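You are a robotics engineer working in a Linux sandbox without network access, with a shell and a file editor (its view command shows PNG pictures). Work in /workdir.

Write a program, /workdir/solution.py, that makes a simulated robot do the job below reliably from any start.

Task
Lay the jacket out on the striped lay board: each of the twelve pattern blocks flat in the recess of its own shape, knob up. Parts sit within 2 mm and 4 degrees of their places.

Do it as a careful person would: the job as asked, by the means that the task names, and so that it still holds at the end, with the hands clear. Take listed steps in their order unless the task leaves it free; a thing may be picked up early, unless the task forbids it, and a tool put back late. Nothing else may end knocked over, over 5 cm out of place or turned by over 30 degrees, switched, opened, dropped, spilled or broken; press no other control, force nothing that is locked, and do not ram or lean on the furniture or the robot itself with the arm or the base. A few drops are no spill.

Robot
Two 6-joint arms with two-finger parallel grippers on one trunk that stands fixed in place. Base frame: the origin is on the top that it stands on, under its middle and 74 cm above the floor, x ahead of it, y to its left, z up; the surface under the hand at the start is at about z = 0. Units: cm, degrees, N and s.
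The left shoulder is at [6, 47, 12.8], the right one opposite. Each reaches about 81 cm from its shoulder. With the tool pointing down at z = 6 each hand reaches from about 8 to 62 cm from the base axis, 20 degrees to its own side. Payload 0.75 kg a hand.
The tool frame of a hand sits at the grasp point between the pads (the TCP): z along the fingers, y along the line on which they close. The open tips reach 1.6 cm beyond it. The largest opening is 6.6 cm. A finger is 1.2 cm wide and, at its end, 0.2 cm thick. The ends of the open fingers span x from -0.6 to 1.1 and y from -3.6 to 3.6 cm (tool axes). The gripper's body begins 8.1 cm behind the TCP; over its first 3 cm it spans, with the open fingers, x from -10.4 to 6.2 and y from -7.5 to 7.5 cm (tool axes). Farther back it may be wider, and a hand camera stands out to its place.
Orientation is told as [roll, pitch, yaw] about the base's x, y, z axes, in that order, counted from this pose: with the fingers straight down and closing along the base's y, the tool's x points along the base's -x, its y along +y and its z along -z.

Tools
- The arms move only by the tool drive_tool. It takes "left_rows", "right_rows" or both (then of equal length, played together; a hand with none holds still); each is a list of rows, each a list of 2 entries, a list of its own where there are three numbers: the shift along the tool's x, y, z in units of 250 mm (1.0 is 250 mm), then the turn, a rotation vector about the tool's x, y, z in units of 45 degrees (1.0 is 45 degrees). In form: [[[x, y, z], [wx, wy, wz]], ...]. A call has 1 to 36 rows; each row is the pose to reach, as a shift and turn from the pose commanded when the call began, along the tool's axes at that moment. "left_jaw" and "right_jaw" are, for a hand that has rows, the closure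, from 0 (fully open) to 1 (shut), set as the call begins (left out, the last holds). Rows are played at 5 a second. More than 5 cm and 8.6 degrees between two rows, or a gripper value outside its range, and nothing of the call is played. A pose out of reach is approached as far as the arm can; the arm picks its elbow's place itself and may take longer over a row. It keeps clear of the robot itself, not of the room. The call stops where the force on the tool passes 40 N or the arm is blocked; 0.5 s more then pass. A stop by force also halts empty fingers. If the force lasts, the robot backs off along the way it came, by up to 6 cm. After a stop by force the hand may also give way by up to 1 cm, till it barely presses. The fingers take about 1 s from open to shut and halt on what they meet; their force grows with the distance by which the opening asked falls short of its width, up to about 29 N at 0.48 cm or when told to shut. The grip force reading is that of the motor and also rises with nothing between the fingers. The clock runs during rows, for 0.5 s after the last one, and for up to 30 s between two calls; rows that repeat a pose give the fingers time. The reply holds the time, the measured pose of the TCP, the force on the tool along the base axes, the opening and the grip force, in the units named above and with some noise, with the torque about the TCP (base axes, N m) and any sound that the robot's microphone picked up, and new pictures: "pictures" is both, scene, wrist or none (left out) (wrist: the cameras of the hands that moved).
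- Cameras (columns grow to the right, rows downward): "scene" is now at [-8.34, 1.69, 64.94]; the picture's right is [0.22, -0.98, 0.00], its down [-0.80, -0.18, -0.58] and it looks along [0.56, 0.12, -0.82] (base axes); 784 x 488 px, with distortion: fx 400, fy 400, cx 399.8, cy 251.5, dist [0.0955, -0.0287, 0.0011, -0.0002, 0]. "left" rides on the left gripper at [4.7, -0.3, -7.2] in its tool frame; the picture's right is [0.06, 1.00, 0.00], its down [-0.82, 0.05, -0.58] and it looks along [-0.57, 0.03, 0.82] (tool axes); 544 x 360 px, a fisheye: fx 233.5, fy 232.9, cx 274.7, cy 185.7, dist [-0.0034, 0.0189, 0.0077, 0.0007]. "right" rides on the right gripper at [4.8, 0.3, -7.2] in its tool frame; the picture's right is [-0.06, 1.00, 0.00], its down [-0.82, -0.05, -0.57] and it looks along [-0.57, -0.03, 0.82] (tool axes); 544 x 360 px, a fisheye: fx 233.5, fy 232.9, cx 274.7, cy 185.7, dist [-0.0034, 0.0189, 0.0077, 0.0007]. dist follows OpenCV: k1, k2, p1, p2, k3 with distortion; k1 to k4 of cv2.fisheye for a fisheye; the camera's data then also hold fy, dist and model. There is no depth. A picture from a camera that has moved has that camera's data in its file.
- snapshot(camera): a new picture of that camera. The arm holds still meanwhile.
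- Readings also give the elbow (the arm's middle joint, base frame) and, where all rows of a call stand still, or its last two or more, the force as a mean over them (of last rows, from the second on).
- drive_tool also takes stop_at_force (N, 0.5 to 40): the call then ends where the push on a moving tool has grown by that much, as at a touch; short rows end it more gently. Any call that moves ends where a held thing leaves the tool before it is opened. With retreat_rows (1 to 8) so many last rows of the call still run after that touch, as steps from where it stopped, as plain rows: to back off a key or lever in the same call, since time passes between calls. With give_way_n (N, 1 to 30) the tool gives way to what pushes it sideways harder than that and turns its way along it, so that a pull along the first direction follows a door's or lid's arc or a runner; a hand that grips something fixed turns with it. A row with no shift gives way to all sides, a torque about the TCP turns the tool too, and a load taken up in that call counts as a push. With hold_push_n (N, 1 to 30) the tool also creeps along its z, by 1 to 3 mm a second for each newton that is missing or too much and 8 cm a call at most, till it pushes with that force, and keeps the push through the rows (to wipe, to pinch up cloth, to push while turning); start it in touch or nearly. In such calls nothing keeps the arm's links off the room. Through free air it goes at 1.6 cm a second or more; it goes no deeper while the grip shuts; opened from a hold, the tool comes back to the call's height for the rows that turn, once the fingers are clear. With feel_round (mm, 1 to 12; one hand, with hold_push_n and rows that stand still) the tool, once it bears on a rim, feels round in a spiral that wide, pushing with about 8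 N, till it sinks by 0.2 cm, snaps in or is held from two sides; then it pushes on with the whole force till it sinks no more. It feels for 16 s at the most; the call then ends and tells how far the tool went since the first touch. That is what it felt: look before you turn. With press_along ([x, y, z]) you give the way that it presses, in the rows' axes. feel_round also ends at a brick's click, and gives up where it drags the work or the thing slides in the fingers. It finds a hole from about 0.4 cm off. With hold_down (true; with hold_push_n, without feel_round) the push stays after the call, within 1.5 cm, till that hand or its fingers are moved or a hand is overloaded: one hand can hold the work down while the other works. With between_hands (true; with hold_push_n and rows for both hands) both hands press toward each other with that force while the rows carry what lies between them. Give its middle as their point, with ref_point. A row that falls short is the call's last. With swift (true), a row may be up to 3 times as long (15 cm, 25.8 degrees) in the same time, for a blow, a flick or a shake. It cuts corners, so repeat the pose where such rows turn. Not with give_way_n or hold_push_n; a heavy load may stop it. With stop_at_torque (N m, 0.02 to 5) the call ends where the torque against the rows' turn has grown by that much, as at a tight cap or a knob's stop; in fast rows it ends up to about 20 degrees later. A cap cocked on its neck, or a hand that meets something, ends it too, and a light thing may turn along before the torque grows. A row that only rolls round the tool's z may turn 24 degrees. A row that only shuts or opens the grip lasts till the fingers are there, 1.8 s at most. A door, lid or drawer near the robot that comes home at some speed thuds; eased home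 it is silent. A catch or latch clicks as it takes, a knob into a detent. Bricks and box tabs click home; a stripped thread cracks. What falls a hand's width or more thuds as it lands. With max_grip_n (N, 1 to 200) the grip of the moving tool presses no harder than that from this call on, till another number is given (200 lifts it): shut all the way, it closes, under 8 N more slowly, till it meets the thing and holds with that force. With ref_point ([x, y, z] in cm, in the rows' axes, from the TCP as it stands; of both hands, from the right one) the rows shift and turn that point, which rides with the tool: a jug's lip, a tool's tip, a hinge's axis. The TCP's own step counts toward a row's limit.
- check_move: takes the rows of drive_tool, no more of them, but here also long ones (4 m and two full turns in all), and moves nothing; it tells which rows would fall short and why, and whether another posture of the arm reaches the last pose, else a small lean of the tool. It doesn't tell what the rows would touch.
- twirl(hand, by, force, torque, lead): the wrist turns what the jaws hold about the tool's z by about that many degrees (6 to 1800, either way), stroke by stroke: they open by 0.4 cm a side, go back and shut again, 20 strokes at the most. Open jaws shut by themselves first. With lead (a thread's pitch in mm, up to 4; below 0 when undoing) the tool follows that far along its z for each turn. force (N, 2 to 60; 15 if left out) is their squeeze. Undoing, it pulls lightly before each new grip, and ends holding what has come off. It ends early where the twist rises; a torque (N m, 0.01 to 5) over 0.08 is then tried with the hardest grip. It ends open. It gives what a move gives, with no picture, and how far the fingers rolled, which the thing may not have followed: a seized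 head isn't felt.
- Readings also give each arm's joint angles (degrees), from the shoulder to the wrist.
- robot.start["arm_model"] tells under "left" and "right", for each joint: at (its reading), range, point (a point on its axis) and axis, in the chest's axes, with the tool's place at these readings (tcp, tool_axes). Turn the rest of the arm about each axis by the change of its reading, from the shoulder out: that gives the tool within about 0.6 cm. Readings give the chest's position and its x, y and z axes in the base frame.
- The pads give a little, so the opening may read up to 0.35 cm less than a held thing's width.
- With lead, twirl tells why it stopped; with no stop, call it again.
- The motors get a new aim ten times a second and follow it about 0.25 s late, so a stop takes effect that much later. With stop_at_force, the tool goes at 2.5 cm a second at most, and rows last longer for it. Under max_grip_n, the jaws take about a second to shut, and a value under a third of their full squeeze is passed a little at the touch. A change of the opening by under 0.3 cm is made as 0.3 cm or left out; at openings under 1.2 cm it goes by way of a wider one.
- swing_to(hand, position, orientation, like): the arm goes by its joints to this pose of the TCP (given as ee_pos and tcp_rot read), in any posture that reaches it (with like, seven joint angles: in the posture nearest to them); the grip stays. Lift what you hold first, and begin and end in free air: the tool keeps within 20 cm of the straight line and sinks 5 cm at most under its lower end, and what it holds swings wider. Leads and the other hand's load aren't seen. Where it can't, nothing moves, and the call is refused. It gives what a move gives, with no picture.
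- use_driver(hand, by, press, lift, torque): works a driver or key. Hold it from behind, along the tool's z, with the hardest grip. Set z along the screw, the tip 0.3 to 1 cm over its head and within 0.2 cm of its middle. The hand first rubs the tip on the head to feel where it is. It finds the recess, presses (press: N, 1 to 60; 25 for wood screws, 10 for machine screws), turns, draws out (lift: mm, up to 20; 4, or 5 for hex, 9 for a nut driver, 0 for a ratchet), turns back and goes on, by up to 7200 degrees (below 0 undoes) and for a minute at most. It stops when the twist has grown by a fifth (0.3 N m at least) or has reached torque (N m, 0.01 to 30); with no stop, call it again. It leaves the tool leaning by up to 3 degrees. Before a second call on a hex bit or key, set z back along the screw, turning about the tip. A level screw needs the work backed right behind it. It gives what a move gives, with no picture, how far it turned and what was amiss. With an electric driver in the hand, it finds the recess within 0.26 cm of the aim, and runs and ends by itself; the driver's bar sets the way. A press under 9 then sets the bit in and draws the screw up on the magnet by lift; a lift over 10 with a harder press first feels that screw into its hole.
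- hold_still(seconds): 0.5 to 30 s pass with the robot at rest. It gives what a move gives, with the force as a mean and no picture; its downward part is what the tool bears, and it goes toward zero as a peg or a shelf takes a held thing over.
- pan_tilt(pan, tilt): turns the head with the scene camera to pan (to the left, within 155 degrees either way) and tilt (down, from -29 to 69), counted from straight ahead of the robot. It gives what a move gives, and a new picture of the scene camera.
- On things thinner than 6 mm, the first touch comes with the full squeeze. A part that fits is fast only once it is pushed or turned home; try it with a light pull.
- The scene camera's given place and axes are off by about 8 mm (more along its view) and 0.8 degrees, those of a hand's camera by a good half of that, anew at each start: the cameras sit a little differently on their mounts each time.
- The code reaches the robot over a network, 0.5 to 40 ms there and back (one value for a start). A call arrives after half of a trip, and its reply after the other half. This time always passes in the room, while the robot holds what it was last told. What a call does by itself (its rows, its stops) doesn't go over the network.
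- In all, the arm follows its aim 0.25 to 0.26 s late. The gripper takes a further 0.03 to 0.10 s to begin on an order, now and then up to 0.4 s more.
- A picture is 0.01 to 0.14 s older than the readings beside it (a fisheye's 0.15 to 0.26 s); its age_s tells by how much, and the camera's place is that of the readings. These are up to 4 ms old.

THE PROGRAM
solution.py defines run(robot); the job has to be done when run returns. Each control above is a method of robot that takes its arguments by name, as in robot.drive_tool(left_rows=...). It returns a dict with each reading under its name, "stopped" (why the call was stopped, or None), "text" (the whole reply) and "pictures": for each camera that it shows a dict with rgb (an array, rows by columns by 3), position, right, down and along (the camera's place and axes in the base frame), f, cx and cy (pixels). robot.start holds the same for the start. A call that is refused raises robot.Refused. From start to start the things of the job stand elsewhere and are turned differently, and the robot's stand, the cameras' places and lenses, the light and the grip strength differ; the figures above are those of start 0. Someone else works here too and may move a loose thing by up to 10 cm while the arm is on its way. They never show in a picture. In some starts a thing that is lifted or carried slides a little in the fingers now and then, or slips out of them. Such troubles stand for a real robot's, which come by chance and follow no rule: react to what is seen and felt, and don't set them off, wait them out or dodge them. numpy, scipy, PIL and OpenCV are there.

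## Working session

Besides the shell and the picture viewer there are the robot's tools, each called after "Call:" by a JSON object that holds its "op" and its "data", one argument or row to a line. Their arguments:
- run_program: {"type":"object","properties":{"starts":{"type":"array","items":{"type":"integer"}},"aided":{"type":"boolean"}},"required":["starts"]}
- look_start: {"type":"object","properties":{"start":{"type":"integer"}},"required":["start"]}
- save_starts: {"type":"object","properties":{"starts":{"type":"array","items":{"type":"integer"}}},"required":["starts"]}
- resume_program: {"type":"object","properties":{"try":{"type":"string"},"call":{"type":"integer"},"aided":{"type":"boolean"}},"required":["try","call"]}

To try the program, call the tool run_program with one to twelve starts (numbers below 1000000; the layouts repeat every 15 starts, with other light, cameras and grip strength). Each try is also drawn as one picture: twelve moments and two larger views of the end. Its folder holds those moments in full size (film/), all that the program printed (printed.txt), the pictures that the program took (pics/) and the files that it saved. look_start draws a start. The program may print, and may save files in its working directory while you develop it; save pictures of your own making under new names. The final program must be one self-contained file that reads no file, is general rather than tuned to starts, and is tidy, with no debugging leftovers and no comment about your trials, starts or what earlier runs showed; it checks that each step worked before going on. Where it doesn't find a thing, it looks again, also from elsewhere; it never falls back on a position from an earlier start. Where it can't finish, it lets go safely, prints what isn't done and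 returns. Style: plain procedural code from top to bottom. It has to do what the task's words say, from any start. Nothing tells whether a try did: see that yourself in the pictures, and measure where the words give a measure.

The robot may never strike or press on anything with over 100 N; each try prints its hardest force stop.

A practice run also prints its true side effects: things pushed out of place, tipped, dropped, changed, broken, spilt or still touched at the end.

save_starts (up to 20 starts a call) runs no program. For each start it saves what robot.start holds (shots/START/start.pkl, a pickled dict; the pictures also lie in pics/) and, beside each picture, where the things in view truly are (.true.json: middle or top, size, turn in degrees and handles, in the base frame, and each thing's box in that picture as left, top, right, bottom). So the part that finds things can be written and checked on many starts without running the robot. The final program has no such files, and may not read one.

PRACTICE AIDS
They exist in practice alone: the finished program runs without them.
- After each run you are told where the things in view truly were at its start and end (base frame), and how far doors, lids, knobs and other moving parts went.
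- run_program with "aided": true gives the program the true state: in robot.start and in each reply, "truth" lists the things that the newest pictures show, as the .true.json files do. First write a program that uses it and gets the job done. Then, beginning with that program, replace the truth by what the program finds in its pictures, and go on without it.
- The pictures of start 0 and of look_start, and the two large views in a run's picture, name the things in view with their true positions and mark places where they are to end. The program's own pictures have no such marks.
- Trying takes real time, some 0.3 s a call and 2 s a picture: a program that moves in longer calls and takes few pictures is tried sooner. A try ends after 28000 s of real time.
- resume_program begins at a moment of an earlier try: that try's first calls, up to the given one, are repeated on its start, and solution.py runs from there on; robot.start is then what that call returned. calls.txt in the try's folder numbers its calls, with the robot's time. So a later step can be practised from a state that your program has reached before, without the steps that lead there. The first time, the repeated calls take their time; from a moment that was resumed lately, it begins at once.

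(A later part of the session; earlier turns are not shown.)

```bash
cd /workdir; ls runs/008_start0; wc -l src/*.py; cat runs/008_start0/printed.txt | head -300
```

```text
calls.txt
film
film.png
pics
printed.txt
solution.py
  223 src/1_model.py
  329 src/2_vision.py
  237 src/3_arm.py
  183 src/4_setup.py
  139 src/5_plan.py
  288 src/6_work.py
 1399 total
[5 7s] mount left 110 1.00 <-0.2 -5.2 1.8 mm 0.53 -0.23 -0.09>
[7 14s] sight left 1172 0.97 <-4.1 -5.9 2.4 mm -0.92 -2.17 0.39>
[7 14s] calibration cost 2.3 (26.88 2.38 2.30 yaw -93.2 tilt 0.0) [-0.39  0.24 -0.08  1.95  1.34 -0.14  0.03 -0.01  0.  ] [0. 0. 0. 0. 0. 0. 0. 0. 0.]
[9 19s] sight left 855 0.94 <0.4 -0.1 0.6 mm -0.16 0.08 0.12>
[9 19s] calibration cost 2.7 (26.94 2.23 2.30 yaw -93.2 tilt 0.0) [-0.37  0.39 -0.39  1.9   1.3  -0.04  0.1  -0.04 -0.  ] [0. 0. 0. 0. 0. 0. 0. 0. 0.]
[12 30s] sight left 974 0.96 <-0.1 -0.3 -0.2 mm 0.07 -0.12 -0.04>
[12 30s] calibration cost 3.2 (26.88 2.22 2.30 yaw -93.2 tilt 0.0) [-0.42  0.32 -0.46  1.87  1.37 -0.12  0.17 -0.    0.  ] [0. 0. 0. 0. 0. 0. 0. 0. 0.]
[14 36s] sight left 335 0.93 <0.2 0.8 -1.2 mm -0.21 -0.05 -0.04>
[14 36s] calibration cost 5.8 (26.88 2.18 2.30 yaw -93.2 tilt 0.0) [-0.46  0.46 -0.09  1.89  1.39 -0.17  0.09 -0.53  0.33] [0. 0. 0. 0. 0. 0. 0. 0. 0.]
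[17 45s] mount right 110 1.00 <2.5 0.8 -4.6 mm 0.00 0.07 -0.20>
[19 52s] sight right 1294 0.95 <1.2 8.1 -2.4 mm 2.77 -1.04 1.66>
[19 52s] calibration cost 7.6 (26.94 2.21 2.30 yaw -93.1 tilt 0.0) [-0.38  0.46 -0.09  1.89  1.38 -0.17  0.09 -0.52  0.33] [-0.89 -0.3   0.08  2.88  0.2   0.47 -0.04  0.01  0.  ]
[21 58s] sight right 838 0.85 <0.5 0.6 0.5 mm -0.04 -0.07 0.16>
[21 58s] calibration cost 8.3 (26.93 2.22 2.30 yaw -93.1 tilt 0.0) [-0.38  0.42 -0.06  1.89  1.38 -0.16  0.1  -0.52  0.35] [-0.79 -0.57  0.18  2.77  0.05  0.7   0.16  0.02 -0.01]
[24 69s] sight right 777 0.93 <0.2 -0.1 -0.8 mm -0.04 0.03 -0.06>
[24 69s] calibration cost 8.8 (26.94 2.22 2.30 yaw -93.1 tilt 0.0) [-0.38  0.43 -0.07  1.89  1.38 -0.16  0.1  -0.52  0.34] [-0.78 -0.71  0.06  2.73  0.09  0.69  0.31  0.09 -0.  ]
[26 75s] sight right 635 0.98 <-0.5 0.4 -0.2 mm -0.05 -0.22 0.07>
[26 75s] calibration cost 10.3 (26.95 2.27 2.30 yaw -93.1 tilt 0.0) [-0.34  0.31  0.02  1.89  1.36 -0.13  0.14 -0.5   0.39] [-0.75 -0.53  0.1   2.72  0.11  0.74  0.2  -0.08  0.12]
[29 85s] survey 0 58 green forepart 0.89 0.89 (17.00 32.75 0.75 yaw -88.0 tilt 0.0)
[29 85s] survey 0 58 green sleeve 0.84 0.84 (65.00 -17.75 0.75 yaw 0.0 tilt 0.0)
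[29 85s] survey 0 58 green backpart 0.82 0.82 (52.25 21.50 0.75 yaw 88.0 tilt 0.0)
[29 85s] survey 0 58 green undersleeve 0.79 0.79 (62.25 -36.00 0.75 yaw -152.0 tilt 0.0)
[29 85s] survey 0 58 tan sleeve 0.78 0.78 (37.50 32.50 0.75 yaw -164.0 tilt 0.0)
[29 85s] survey 0 58 tan forepart 0.77 0.77 (29.75 -28.50 0.75 yaw 148.0 tilt 0.0)
[29 85s] survey 0 58 tan undersleeve 0.73 0.73 (64.75 23.75 0.75 yaw -16.0 tilt 0.0)
[29 85s] survey 0 58 tan pocket 0.69 0.69 (52.75 -13.50 0.75 yaw -84.0 tilt 0.0)
[29 85s] survey 0 58 tan pocket 0.67 0.67 (68.75 16.25 0.75 yaw 176.0 tilt 0.0)
[29 85s] survey 0 58 tan collar 0.67 0.67 (58.25 37.50 0.75 yaw 28.0 tilt 0.0)
[29 85s] survey 0 58 tan belt 0.66 0.66 (54.25 7.75 0.75 yaw -8.0 tilt 0.0)
[29 85s] survey 0 58 tan backpart 0.61 0.61 (43.50 -31.25 0.75 yaw 92.0 tilt 0.0)
[29 85s] PLAN green backpart left tilt 0 heading -90 seat (52.25 21.50 0.75 yaw 88.0 tilt 0.0) -> (24.19 12.27 2.40 yaw -93.1 tilt 0.0)
[31 97s]    fit green backpart 226 1.00 <-1.2 -1.7 -1.6 mm 0.75 -0.23 1.90>
[31 97s]   look green backpart (52.42 21.57 0.59 yaw 89.9 tilt 0.8) moved <0.8 -1.7 -1.6 mm 0.75 -0.23 1.90>
[35 102s]    fit green backpart 176 1.00 <-0.1 -0.1 0.1 mm 0.32 0.00 0.01>
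[36 104s]   at grip <0.2 0.2 0.1 mm -0.21 0.03 -0.02>
[38 108s]   lifted 1.11 29.0
[41 118s]    fit green backpart 137 0.99 <-0.0 -0.1 -0.4 mm -0.21 0.10 -0.17>
[41 118s]    board 421 0.86 <0.1 -0.3 0.3 mm -0.10 -0.18 -0.00>
[43 121s]    fit green backpart 137 1.00 <-0.1 0.0 0.1 mm -0.15 -0.13 0.03>
[43 121s]    board 259 0.71 <-0.1 -0.1 -0.4 mm -0.16 0.06 -0.30>
[43 121s]   hover miss True <-0.1 -0.2 11.9 mm -0.15 -0.08 0.21>
[44 123s]   low miss <-0.1 -0.2 8.2 mm -0.02 -0.15 0.10>
[45 124s]   bearing <0.9 0.3 6.2 mm 0.15 -0.34 0.05> ('F', [-1.5, 1.9, 11.3])
[46 131s]   stirred <0.7 -2.3 2.9 mm 0.06 0.18 -0.22> ('F', [-1.3, 1.5, 5.1])
[47 133s]   pressed <0.9 -2.4 2.2 mm -0.16 -0.08 -0.15> ('F', [-3.8, 3.6, 14.0])
[48 139s]   stirred <0.2 -2.2 1.5 mm -0.23 0.11 -0.07> ('F', [-1.5, 1.1, 11.3])
[49 141s]   pressed <0.4 -2.1 1.7 mm -0.15 0.02 -0.05> ('F', [-3.8, 3.3, 16.0])
[51 143s]    fit green backpart 97 0.71 <-1.4 -0.5 1.4 mm 0.50 -0.16 0.07>
[51 143s]       free 136 0.98 <0.1 1.0 1.7 mm 11.20 0.19 0.17>
[51 143s]    board 269 0.76 <-0.1 -0.0 0.1 mm 0.06 0.03 0.10>
[51 143s]   hover miss True <0.7 1.3 12.8 mm 11.23 -0.10 -0.04>
[54 147s]    fit green backpart 130 0.94 <0.0 0.0 -0.0 mm 0.06 -0.06 0.02>
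[54 147s]    board 229 0.65 <-0.0 -0.4 -0.4 mm 0.02 -0.04 0.08>
[54 147s]   hover miss True <-0.4 0.1 12.1 mm -0.03 0.22 -0.04>
[56 149s]   low miss <0.0 -0.5 8.7 mm -0.11 -0.02 -0.16>
[57 151s]   bearing <-0.1 -0.4 2.1 mm -0.00 -0.12 -0.21> ('F', [1.3, -1.3, 2.0])
[58 152s]   pressed <-0.3 -0.3 0.0 mm 0.11 -0.19 -0.07> ('F', [-0.4, 1.0, 12.8])
[63 159s]    fit green backpart 240 1.00 <-0.7 -0.5 -0.1 mm 0.89 0.19 0.26>
[63 159s]   confirm <-0.7 -0.5 -0.1 mm 0.89 0.19 0.26>
[63 159s]   seated at <-0.8 -0.5 -0.0 mm 0.02 0.01 0.29>
[63 159s] PLAN tan collar left tilt 0 heading 90 seat (58.25 37.50 0.75 yaw 28.0 tilt 0.0) -> (25.22 -1.23 2.40 yaw -93.1 tilt 0.0)
[66 175s]    fit tan collar 124 0.99 <-0.4 0.6 -2.6 mm -0.13 -0.03 -1.12>
[66 175s]   look tan collar (58.39 37.94 0.49 yaw 26.9 tilt 0.1) moved <3.3 3.2 -2.6 mm -0.13 -0.03 -1.12>
[68 179s]    fit tan collar 96 0.97 <-0.2 -0.3 -0.0 mm -0.21 -0.07 0.04>
[69 181s]   at grip <-0.1 0.3 -0.1 mm -0.16 0.09 -0.05>
[71 185s]   lifted 1.11 29.5
[73 192s]    fit tan collar 80 0.98 <-0.0 0.2 0.1 mm -0.11 -0.10 -0.10>
[73 192s]    board 514 0.85 <0.2 0.2 0.2 mm -0.11 -0.02 -0.02>
[76 196s]    fit tan collar 78 0.95 <-0.1 0.0 0.1 mm 0.05 -0.04 0.01>
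[76 196s]    board 323 0.75 <0.1 -0.3 -0.4 mm -0.08 0.05 -0.07>
[76 196s]   hover miss True <0.6 0.6 11.5 mm 0.06 0.18 -0.01>
[80 201s]   low miss <0.2 0.0 9.0 mm -0.05 0.03 0.06>
[81 202s]   bearing <-0.8 0.0 1.2 mm 0.14 -0.01 -0.00> ('F', [1.5, -0.7, 2.4])
[82 204s]   pressed <-0.8 0.2 -0.1 mm 0.21 -0.06 -0.02> ('F', [-1.1, 1.6, 11.1])
[87 211s]    fit tan collar 117 0.93 <-0.9 -0.5 -0.4 mm -0.66 0.02 -0.03>
[87 211s]   confirm <-0.9 -0.5 -0.4 mm -0.66 0.02 -0.03>
[87 211s]   seated at <-0.8 -0.7 -0.0 mm -0.00 0.00 -0.08>
[87 211s] PLAN tan sleeve left tilt 0 heading 90 seat (37.50 32.50 0.75 yaw -164.0 tilt 0.0) -> (16.41 -1.96 2.40 yaw -93.1 tilt 0.0)
[89 217s]    fit tan sleeve 184 0.96 <0.7 0.7 -1.0 mm 0.15 0.14 -1.50>
[89 217s]   look tan sleeve (37.45 32.61 0.65 yaw -165.5 tilt 0.2) moved <0.1 -1.2 -1.0 mm 0.15 0.14 -1.50>
[91 220s]    fit tan sleeve 135 0.98 <0.3 0.2 -0.1 mm -0.15 -0.08 -0.00>
[92 222s]   at grip <0.2 0.1 0.3 mm -0.17 -0.09 0.02>
[94 227s]   lifted 1.11 28.9
[96 232s]    fit tan sleeve 106 0.99 <0.2 0.2 0.1 mm -0.20 -0.09 -0.03>
[96 232s]    board 303 0.86 <0.7 -0.8 0.6 mm -0.02 -0.11 0.15>
[99 236s]    fit tan sleeve 105 0.97 <0.0 -0.1 0.1 mm 0.03 0.03 0.32>
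[99 236s]    board 190 0.79 <-0.7 -0.1 -0.2 mm -0.05 -0.03 0.19>
[99 236s]   hover miss True <0.0 0.2 12.0 mm 0.18 0.26 0.39>
[100 238s]   low miss <0.4 0.1 8.2 mm 0.10 -0.08 0.23>
[101 239s]   bearing <-0.4 -0.5 1.9 mm 0.00 0.15 -0.29> ('F', [0.4, -2.5, 1.3])
[102 241s]   pressed <-0.2 -0.8 -0.3 mm -0.14 -0.15 -0.28> ('F', [-0.2, -1.6, 12.1])
[107 248s]    fit tan sleeve 178 1.00 <-0.8 -0.4 -0.3 mm -0.90 0.22 -0.26>
[107 248s]   confirm <-0.8 -0.4 -0.3 mm -0.90 0.22 -0.26>
[107 248s]   seated at <-0.8 -0.5 -0.0 mm -0.01 0.00 -0.27>
[107 248s] PLAN green forepart left tilt 0 heading 70 seat (17.00 32.75 0.75 yaw -88.0 tilt 0.0) -> (36.65 10.85 2.40 yaw -93.1 tilt 0.0)
[109 254s]    fit green forepart 243 1.00 <0.3 -0.3 0.3 mm -0.32 -0.14 -0.82>
[109 254s]   look green forepart (16.97 32.72 0.78 yaw -88.8 tilt 0.3) moved <0.3 -0.3 0.3 mm -0.32 -0.14 -0.82>
[111 256s]    fit green forepart 194 1.00 <0.0 -0.0 -0.1 mm -0.19 0.02 0.04>
[112 258s]   at grip <0.7 -0.3 -0.5 mm 0.36 0.04 0.16>
[114 263s]   lifted 1.11 29.1
[116 267s]    fit green forepart 167 1.00 <-0.1 -0.1 -0.2 mm -0.35 -0.13 0.04>
[116 267s]    board 284 0.72 <-0.5 0.1 -1.0 mm -0.04 0.09 -0.04>
[120 272s]    fit green forepart 167 1.00 <0.0 -0.0 0.1 mm 0.12 -0.10 0.02>
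[120 272s]    board 171 0.64 <1.0 0.4 -1.1 mm -0.19 0.51 0.24>
[120 272s]   hover miss True <-1.1 -0.3 12.4 mm 0.27 -0.48 -0.43>
[124 277s]   low miss <-0.7 -0.5 5.3 mm -0.10 0.17 -0.13>
[125 279s]   bearing <-0.6 -0.5 1.9 mm -0.13 0.33 0.08> ('F', [-0.1, 0.2, 1.0])
[126 280s]   pressed <-0.2 0.4 -0.0 mm -0.04 -0.16 -0.05> ('F', [1.2, -1.2, 11.1])
[131 287s]    fit green forepart 236 1.00 <0.3 0.2 0.0 mm -0.60 -0.12 -0.05>
[131 287s]   confirm <0.3 0.2 0.0 mm -0.60 -0.12 -0.05>
[131 287s]   seated at <0.4 0.2 -0.0 mm -0.01 -0.00 -0.04>
[131 287s] PLAN green undersleeve right tilt 0 heading -90 seat (62.25 -36.00 0.75 yaw -152.0 tilt 0.0) -> (21.28 -1.49 2.40 yaw -93.1 tilt 0.0)
[134 300s]    fit green undersleeve 163 1.00 <0.4 0.3 1.4 mm 0.35 -0.02 -2.13>
[134 300s]   look green undersleeve (62.63 -36.05 0.89 yaw -154.1 tilt 0.4) moved <-3.2 2.2 1.4 mm 0.35 -0.02 -2.13>
[139 307s]    fit green undersleeve 120 0.99 <-0.1 0.0 0.4 mm 0.26 0.08 0.03>
[143 312s]   at grip <-0.1 -0.2 -0.2 mm -0.01 0.00 0.07>
[145 316s]   lifted 1.11 28.2
[147 323s]    fit green undersleeve 103 0.97 <-0.3 -0.4 0.2 mm 0.24 0.00 -0.02>
[147 323s]    board 490 0.92 <-0.2 -0.2 -0.2 mm -0.04 -0.09 -0.14>
[152 330s]    fit green undersleeve 106 1.00 <-0.0 0.1 0.2 mm 0.07 0.04 0.02>
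[152 330s]    board 319 0.89 <0.0 0.2 -0.3 mm -0.14 -0.06 0.02>
[152 330s]   hover miss True <1.0 1.0 12.8 mm 0.27 -0.12 -0.14>
[156 335s]   low miss <0.3 0.5 8.0 mm 0.15 -0.02 -0.18>
[157 336s]   bearing <0.4 -0.2 5.2 mm -0.02 0.06 -0.23> ('F', [-0.3, -2.1, 3.9])
[158 343s]   stirred <0.4 0.1 4.8 mm -0.03 0.04 0.00> ('F', [-0.1, -0.4, 5.2])
[159 350s]   stirred <0.8 1.5 3.1 mm 0.12 -0.01 -0.12> ('F', [0.9, -0.8, 3.0])
[160 352s]   pressed <0.8 2.3 2.5 mm 0.10 0.18 -0.21> ('F', [0.9, -5.4, 8.8])
[162 354s]    fit green undersleeve 85 0.87 <-0.4 -3.2 0.4 mm -0.07 0.18 2.36>
[162 354s]    board 306 0.78 <-0.1 -0.1 0.1 mm 0.06 0.02 0.01>
[162 354s]   hover miss True <-0.5 -3.4 12.5 mm 0.03 0.25 2.57>
[166 358s]    fit green undersleeve 85 0.87 <0.1 -0.0 0.0 mm -0.14 0.07 -0.03>
[166 358s]    board 318 0.88 <0.3 0.1 -0.2 mm -0.02 -0.11 -0.07>
[166 358s]   hover miss True <0.6 0.1 11.6 mm -0.13 0.03 0.02>
[167 359s]   low miss <-0.1 0.2 9.1 mm 0.08 0.39 0.01>
[168 361s]   bearing <-0.1 0.1 2.3 mm -0.01 0.11 -0.01> ('F', [-0.9, -2.0, 2.5])
[169 362s]   pressed <-0.5 0.3 1.3 mm 0.01 0.15 -0.01> ('F', [-1.0, -0.8, 10.3])
[174 370s]    fit green undersleeve 153 0.99 <-0.2 -0.6 -0.4 mm 0.63 -0.05 0.23>
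[174 370s]   confirm <-0.2 -0.6 -0.4 mm 0.63 -0.05 0.23>
[174 370s]   seated at <-0.2 -0.4 -0.0 mm 0.01 0.00 0.18>
[174 370s] PLAN tan pocket right tilt 0 heading -110 seat (52.75 -13.50 0.75 yaw -84.0 tilt 0.0) -> (29.73 -12.61 2.40 yaw -93.1 tilt 0.0)
[176 375s]    fit tan pocket 93 1.00 <1.1 0.5 0.4 mm 0.00 0.02 0.50>
[176 375s]   look tan pocket (53.02 -13.40 0.79 yaw -79.5 tilt 0.0) moved <-0.7 2.8 0.4 mm -0.00 0.02 4.50>
[179 379s]    fit tan pocket 84 1.00 <0.2 -0.1 -0.2 mm 0.02 0.03 -0.12>
[180 381s]   at grip <0.9 0.4 0.5 mm -0.35 0.03 0.26>
[182 385s]   lifted 1.11 29.1
[184 389s]    fit tan pocket 47 1.00 <-0.1 -0.1 0.4 mm 0.03 0.02 -0.46>
[184 389s]    board 333 0.81 <-0.1 0.1 0.0 mm -0.14 0.06 -0.10>
[189 395s]    fit tan pocket 46 1.00 <0.0 0.3 0.1 mm 0.02 -0.00 0.42>
[189 395s]    board 231 0.75 <0.1 0.2 0.6 mm 0.01 0.04 0.02>
[189 395s]   hover miss True <-1.9 1.0 13.7 mm 0.19 0.19 0.39>
[191 397s]    fit tan pocket 45 0.96 <0.1 -0.1 0.1 mm 0.04 0.05 0.12>
[191 397s]    board 227 0.77 <-0.1 -0.0 -0.2 mm -0.00 -0.02 0.02>
[191 397s]   hover miss True <-0.2 -0.3 11.7 mm -0.01 0.17 -0.14>
[195 402s]   low miss <-1.0 1.1 9.3 mm 0.20 0.17 -0.06>
[196 404s]   bearing <-0.4 0.2 2.6 mm -0.00 0.12 -0.13> ('F', [-0.4, 0.5, 1.3])
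[197 406s]   pressed <-0.1 0.2 -0.2 mm 0.05 0.21 -0.15> ('F', [-1.8, -1.8, 10.8])
[202 413s]    fit tan pocket 93 1.00 <0.0 -0.3 -1.0 mm 0.14 -0.11 -0.24>
[202 413s]   confirm <0.0 -0.3 -1.0 mm 0.14 -0.11 -0.24>
[202 413s]   seated at <0.2 -0.1 -0.0 mm 0.00 -0.00 -0.09>
[202 413s] PLAN tan forepart right tilt 20 heading 140 seat (29.75 -28.50 0.75 yaw 148.0 tilt 0.0) -> (18.04 13.64 2.40 yaw -93.1 tilt 0.0)
[205 426s]    fit tan forepart 213 1.00 <1.8 -1.0 1.0 mm 0.24 0.07 -1.87>
[205 426s]   look tan forepart (29.85 -28.72 0.85 yaw 146.1 tilt 0.3) moved <-2.0 1.3 1.0 mm 0.24 0.07 -1.87>
[207 429s]    fit tan forepart 191 0.99 <0.0 0.2 -0.3 mm 0.19 0.23 0.17>
[208 431s]   at grip <0.8 -0.0 0.3 mm 0.06 -0.13 0.20>
[210 435s]   lifted 1.11 29.0
[212 442s]    fit tan forepart 83 0.56 <-0.0 0.2 0.1 mm -0.04 -0.18 0.15>
[212 442s]       free 83 0.56 <-0.1 0.2 0.1 mm -0.15 -0.19 0.14>
[212 442s]    board 254 0.78 <-0.5 0.1 -0.8 mm 0.06 0.00 0.31>
[217 448s]    fit tan forepart 110 0.75 <0.0 -0.1 0.3 mm 0.16 0.05 0.00>
[217 448s]       free 79 0.56 <-1.2 -3.1 3.7 mm -0.16 0.28 0.27>
[217 448s]    board 131 0.89 <0.3 1.3 -0.6 mm -0.21 -0.03 -0.22>
[217 448s]   hover miss True <-1.7 -1.3 15.7 mm 0.24 0.48 0.38>
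[222 454s]    fit tan forepart 136 0.93 <0.1 -0.3 -0.0 mm 0.11 0.11 0.42>
[222 454s]    board 122 0.90 <0.1 -0.5 0.2 mm -0.09 -0.02 -0.24>
[222 454s]   hover miss True <3.2 -1.6 7.8 mm -0.11 -0.73 0.55>
[224 456s]    fit tan forepart 109 0.74 <-0.1 0.4 -0.1 mm -0.22 -0.21 -0.41>
[224 456s]       free 54 0.37 <-2.9 -1.5 4.5 mm -4.01 -1.18 -2.37>
[224 456s]    board 121 0.84 <-0.1 -0.1 0.2 mm -0.13 -0.06 0.01>
[224 456s]   hover miss True <0.7 0.4 10.9 mm 0.01 -0.41 -0.21>
[228 461s]   low miss <0.2 -0.6 8.0 mm -0.15 -0.10 0.12>
[229 463s]   bearing <-0.8 1.1 6.6 mm 0.31 0.35 -0.01> ('F', [0.3, 3.3, 4.3])
[230 469s]   stirred <-0.4 2.1 6.0 mm 0.64 0.26 -0.25> ('F', [-0.3, -3.2, 4.3])
[231 476s]   stirred <-1.0 2.3 5.6 mm 0.58 0.42 -0.33> ('F', [0.5, 0.0, 5.0])
[236 482s]    fit tan forepart 115 0.74 <0.0 0.1 0.5 mm 0.34 -0.37 2.23>
[236 482s]       free 71 0.50 <-3.2 -4.7 7.6 mm -0.36 -0.26 0.95>
[236 482s]    board 124 0.78 <-0.1 -0.3 0.1 mm 0.01 -0.04 0.01>
[236 482s]   hover miss True <-0.1 0.6 12.9 mm 0.40 -0.29 2.07>
[238 484s]    fit tan forepart 118 0.77 <-0.0 0.0 -0.0 mm 0.04 -0.05 -0.08>
[238 484s]       free 90 0.62 <-0.8 -3.7 4.4 mm 3.33 1.72 0.58>
[238 484s]    board 116 0.87 <0.2 0.4 -0.1 mm 0.02 0.03 0.05>
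[238 484s]   hover miss True <-0.7 -0.2 10.9 mm 0.39 -0.04 0.11>
[242 489s]   low miss <1.0 -0.5 5.6 mm -0.12 -0.14 -0.00>
[243 490s]   bearing <-0.1 -0.3 3.7 mm 0.03 0.27 0.09> ('F', [0.1, 0.6, 2.2])
[244 492s]   pressed <-0.9 -0.2 -0.5 mm 0.21 0.42 0.25> ('F', [0.3, 3.7, 4.0])
[249 499s]    fit tan forepart 214 1.00 <-0.2 -0.2 -0.1 mm 0.38 -0.04 0.02>
[249 499s]   confirm <-0.2 -0.2 -0.1 mm 0.38 -0.04 0.02>
[249 499s]   seated at <-0.2 -0.2 0.0 mm 0.01 -0.01 0.03>
[249 499s] PLAN tan belt left tilt 16 heading -50 seat (54.25 7.75 0.75 yaw -8.0 tilt 0.0) -> (28.45 -1.01 2.40 yaw -93.1 tilt 0.0)
[253 515s]    fit tan belt 100 0.99 <-1.1 -0.0 -1.5 mm -0.03 0.14 1.87>
[253 515s]   look tan belt (54.34 7.96 0.60 yaw -6.1 tilt 0.1) moved <0.6 2.3 -1.5 mm -0.03 0.14 1.87>
[257 520s]    fit tan belt 88 1.00 <0.1 -0.3 0.0 mm -0.08 0.06 -0.13>
[259 524s]   at grip <-0.1 0.4 0.2 mm -0.14 -0.05 -0.11>
[261 528s]   lifted 1.11 29.1
[263 533s]    fit tan belt 57 0.80 <-0.3 0.2 0.3 mm -0.09 0.11 -0.24>
[263 533s]       free 57 0.80 <-0.2 -0.1 -0.4 mm -1.24 3.47 -1.77>
[263 533s]    board 547 0.94 <-0.0 -0.2 -0.3 mm -0.11 -0.12 -0.06>
[268 540s]    fit tan belt 69 0.97 <0.1 0.1 -0.2 mm 0.07 -0.01 0.02>
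[268 540s]    board 381 0.91 <0.0 -0.3 -0.1 mm 0.00 0.02 0.03>
[268 540s]   hover miss True <-0.4 0.7 12.2 mm 0.09 0.15 0.13>
[272 545s]   low miss <0.9 -0.2 9.4 mm -0.14 -0.13 0.15>
[273 546s]   bearing <1.4 0.3 5.5 mm 0.08 -0.28 -0.17> ('F', [0.3, -0.3, 4.1])
[274 553s]   stirred <-0.6 -0.4 0.0 mm 0.06 0.17 -0.01> ('F', [-1.8, 3.9, 0.8])
[275 555s]   pressed <-0.2 -0.1 -0.4 mm 0.11 0.11 0.02> ('F', [-3.0, 4.9, 6.7])
[280 562s]    fit tan belt 97 0.97 <0.9 0.3 -0.5 mm -0.12 0.18 -0.48>
[280 562s]   confirm <0.9 0.3 -0.5 mm -0.12 0.18 -0.48>
[280 562s]   seated at <0.5 0.5 -0.0 mm 0.00 -0.00 -0.40>
[280 562s] PLAN tan undersleeve left tilt 20 heading -20 seat (64.75 23.75 0.75 yaw -16.0 tilt 0.0) -> (32.02 -2.34 2.40 yaw -93.1 tilt 0.0)
[282 568s]    fit tan undersleeve 143 1.00 <-0.4 -0.9 -0.9 mm 0.07 0.17 1.68>
[282 568s]   look tan undersleeve (64.89 24.08 0.66 yaw -14.3 tilt 0.2) moved <0.4 3.5 -0.9 mm 0.07 0.17 1.68>
[284 572s]    fit tan undersleeve 129 0.97 <1.2 -0.3 -0.9 mm -0.03 0.34 0.01>
[287 576s]   at grip <0.3 0.2 0.8 mm 0.02 -0.11 -0.13>
[289 580s]   lifted 1.11 29.0
[291 586s]    fit tan undersleeve 68 0.69 <0.4 -0.4 0.1 mm 0.10 -0.14 -0.09>
[291 586s]       free 66 0.68 <-3.1 -0.1 9.0 mm 9.55 4.07 -0.98>
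[291 586s]    board 448 0.90 <-0.1 -0.3 -0.1 mm -0.22 0.00 -0.05>
[295 591s]    fit tan undersleeve 96 0.98 <-0.2 0.3 0.3 mm -0.02 -0.27 0.46>
[295 591s]    board 285 0.87 <0.3 -0.1 -0.1 mm 0.03 0.02 -0.01>
[295 591s]   hover miss True <-1.0 0.3 11.5 mm 0.04 -0.05 0.43>
[298 595s]   low miss <-0.2 -0.2 8.8 mm -0.18 0.02 0.00>
[299 596s]   bearing <2.0 1.9 6.7 mm 0.43 -0.64 0.31> ('F', [-3.0, 4.7, 3.6])
[300 603s]   stirred <1.9 1.2 6.5 mm 0.18 -0.51 0.12> ('F', [2.7, -1.4, 8.2])
[301 610s]   stirred <3.0 -0.3 2.9 mm 0.42 -0.32 -0.28> ('F', [-2.1, 2.9, 0.9])
[302 611s]   pressed <3.9 0.5 2.9 mm 0.32 -0.77 -0.07> ('F', [1.4, -1.4, 10.2])
[305 615s]    fit tan undersleeve 78 0.79 <0.9 -0.7 -0.3 mm -0.13 -1.30 -0.38>
[305 615s]       free 92 0.94 <0.6 -0.7 0.7 mm 3.64 -4.51 1.36>
[305 615s]    board 288 0.82 <-0.0 0.0 -0.0 mm 0.00 0.02 0.00>
[305 615s]   hover miss True <0.5 -1.2 12.5 mm 3.53 -4.59 1.33>
[307 617s]    fit tan undersleeve 92 0.94 <0.0 -0.1 -0.1 mm -0.03 -0.16 0.13>
[307 617s]    board 308 0.84 <-0.2 -0.0 -0.3 mm 0.00 -0.02 0.02>
[307 617s]   hover miss True <0.3 0.4 12.1 mm 0.02 -0.01 0.08>
[311 622s]   low miss <-1.0 -0.1 7.2 mm 0.02 0.12 -0.22>
[312 624s]   bearing <0.6 0.4 5.1 mm 0.05 -0.16 0.09> ('F', [0.0, 1.1, 2.2])
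[313 631s]   stirred <0.7 0.3 1.3 mm 0.13 -0.13 -0.05> ('F', [-1.2, 0.0, 2.7])
[314 632s]   pressed <0.9 0.0 1.1 mm 0.05 -0.25 -0.12> ('F', [2.6, -1.0, 9.4])
[319 639s]    fit tan undersleeve 159 1.00 <0.6 0.5 -0.4 mm 0.67 -0.11 0.24>
[319 639s]   confirm <0.6 0.5 -0.4 mm 0.67 -0.11 0.24>
[319 639s]   seated at <0.4 0.6 -0.0 mm 0.00 0.00 0.15>
[319 639s] PLAN green sleeve right tilt 28 heading 50 seat (65.00 -17.75 0.75 yaw 0.0 tilt 0.0) -> (36.69 -3.46 2.40 yaw -93.1 tilt 0.0)
[322 652s]    fit green sleeve 163 1.00 <-1.9 -0.4 1.7 mm -0.31 -0.34 0.45>
[322 652s]   look green sleeve (65.21 -17.79 0.92 yaw 0.5 tilt 0.5) moved <2.1 -0.4 1.7 mm -0.31 -0.34 0.45>
[325 656s]    fit green sleeve 164 1.00 <-0.2 -0.0 0.2 mm -0.16 -0.06 -0.12>
[327 659s]   at grip <-0.4 0.3 -0.3 mm 0.08 -0.03 -0.07>
[329 664s]   lifted 1.11 28.8
[331 670s]    fit green sleeve 130 1.00 <-0.1 0.0 0.0 mm 0.03 0.11 -0.08>
[331 670s]    board 195 0.88 <0.0 0.3 -0.5 mm 0.01 -0.14 -0.06>
[333 673s]    fit green sleeve 130 1.00 <0.0 0.0 0.1 mm -0.06 -0.03 -0.03>
[333 673s]    board 128 0.66 <0.2 0.4 -0.0 mm 0.06 -0.03 -0.04>
[333 673s]   hover miss True <-0.5 -0.2 10.6 mm -0.30 0.09 -0.10>
[337 678s]   low miss <-0.3 -0.2 8.0 mm 0.00 0.10 0.04>
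[338 680s]   bearing <0.4 -0.6 2.3 mm -0.05 0.16 0.21> ('F', [0.0, 0.1, 0.9])
[339 681s]   pressed <-0.3 0.2 -0.1 mm 0.20 0.27 0.05> ('F', [-4.1, -6.9, 3.5])
[344 688s]    fit green sleeve 170 1.00 <-0.1 0.8 -0.2 mm -0.69 -0.28 -0.04>
[344 688s]   confirm <-0.1 0.8 -0.2 mm -0.69 -0.28 -0.04>
[344 688s]   seated at <0.0 0.6 -0.0 mm -0.02 0.00 0.20>
[344 688s] PLAN tan backpart right tilt 24 heading 150 seat (43.50 -31.25 0.75 yaw 92.0 tilt 0.0) -> (30.37 12.23 2.40 yaw -93.1 tilt 0.0)
[346 694s]    fit tan backpart 196 1.00 <2.4 -1.3 1.1 mm -0.14 0.13 -1.58>
[346 694s]   look tan backpart (43.62 -31.40 0.86 yaw 90.4 tilt 0.2) moved <-1.6 -1.2 1.1 mm -0.14 0.13 -1.58>
[348 696s]    fit tan backpart 158 0.99 <0.1 -0.0 0.1 mm -0.19 0.04 0.08>
[352 702s]   at grip <-0.3 0.7 -0.1 mm -0.12 -0.05 -0.03>
[354 706s]   lifted 1.11 29.0
[357 717s]    fit tan backpart 75 0.63 <-0.0 0.3 0.2 mm 0.20 -0.12 -0.02>
[357 717s]       free 72 0.61 <-0.0 0.3 0.0 mm 1.02 -0.19 -0.04>
[357 717s]    board 258 0.80 <-0.9 0.1 -0.3 mm 0.15 -0.23 -0.22>
[362 724s]    fit tan backpart 52 0.44 <0.7 -0.7 -0.2 mm 0.03 -0.06 2.97>
[362 724s]       free 61 0.52 <2.9 -0.6 0.2 mm -0.65 -2.42 2.27>
[362 724s]    board 208 0.78 <0.1 -0.2 0.1 mm -0.02 0.05 -0.04>
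[362 724s]   hover miss False <-1.0 0.2 12.8 mm 0.12 0.27 -0.15>
[367 729s]    fit tan backpart 59 0.50 <0.1 -0.8 -0.1 mm -0.03 0.02 2.67>
[367 729s]       free 70 0.60 <3.0 -1.4 2.8 mm -0.83 -0.27 2.70>
[367 729s]    board 212 0.80 <0.0 0.0 -0.3 mm 0.00 0.12 -0.00>
[367 729s]   hover miss False <-0.1 -0.0 12.8 mm -0.16 -0.15 -0.06>
[372 735s]    fit tan backpart 58 0.50 <0.2 -1.2 -0.2 mm 0.00 -0.14 1.22>
[372 735s]       free 69 0.60 <1.7 -1.5 2.2 mm -1.56 -5.28 0.06>
[372 735s]    board 198 0.76 <0.0 0.2 0.2 mm 0.06 -0.00 0.03>
[372 735s]   hover miss False <-0.5 0.2 11.1 mm -0.04 -0.16 -0.08>
Trying again: the tan backpart doesn't go into its recess.
[386 768s] survey 0 58 tan pocket 0.65 0.65 (68.75 16.25 0.75 yaw 176.0 tilt 0.0)
[386 768s] survey 0 58 tan backpart 0.60 0.60 (43.50 -31.25 0.75 yaw 88.0 tilt 0.0)
[386 768s] PLAN tan backpart right tilt 24 heading 150 seat (43.50 -31.25 0.75 yaw 88.0 tilt 0.0) -> (30.37 12.23 2.40 yaw -93.1 tilt 0.0)
[388 776s]    fit tan backpart 193 1.00 <3.0 0.4 0.9 mm -0.12 0.21 1.20>
[388 776s]   look tan backpart (43.67 -31.35 0.84 yaw 89.2 tilt 0.2) moved <-1.0 -1.8 0.9 mm -0.12 0.21 1.20>
[390 778s]    fit tan backpart 159 1.00 <-0.2 -0.1 0.5 mm -0.19 0.04 0.03>
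[391 780s]   at grip <0.5 0.2 0.4 mm 0.25 0.02 -0.18>
[393 785s]   lifted 1.11 28.9
[396 796s]    fit tan backpart 71 0.62 <-0.2 0.5 0.1 mm 0.20 0.09 0.14>
[396 796s]       free 70 0.61 <-0.1 0.4 -0.1 mm 1.13 0.29 0.21>
[396 796s]    board 252 0.80 <-0.8 -0.2 -0.5 mm 0.15 -0.24 -0.21>
[399 800s]    fit tan backpart 95 0.85 <0.0 -0.4 0.3 mm 0.18 0.17 0.25>
[399 800s]       free 93 0.82 <0.2 -0.5 0.1 mm 1.10 0.42 0.42>
[399 800s]    board 179 0.72 <-0.4 0.3 0.1 mm -0.05 0.05 0.02>
```

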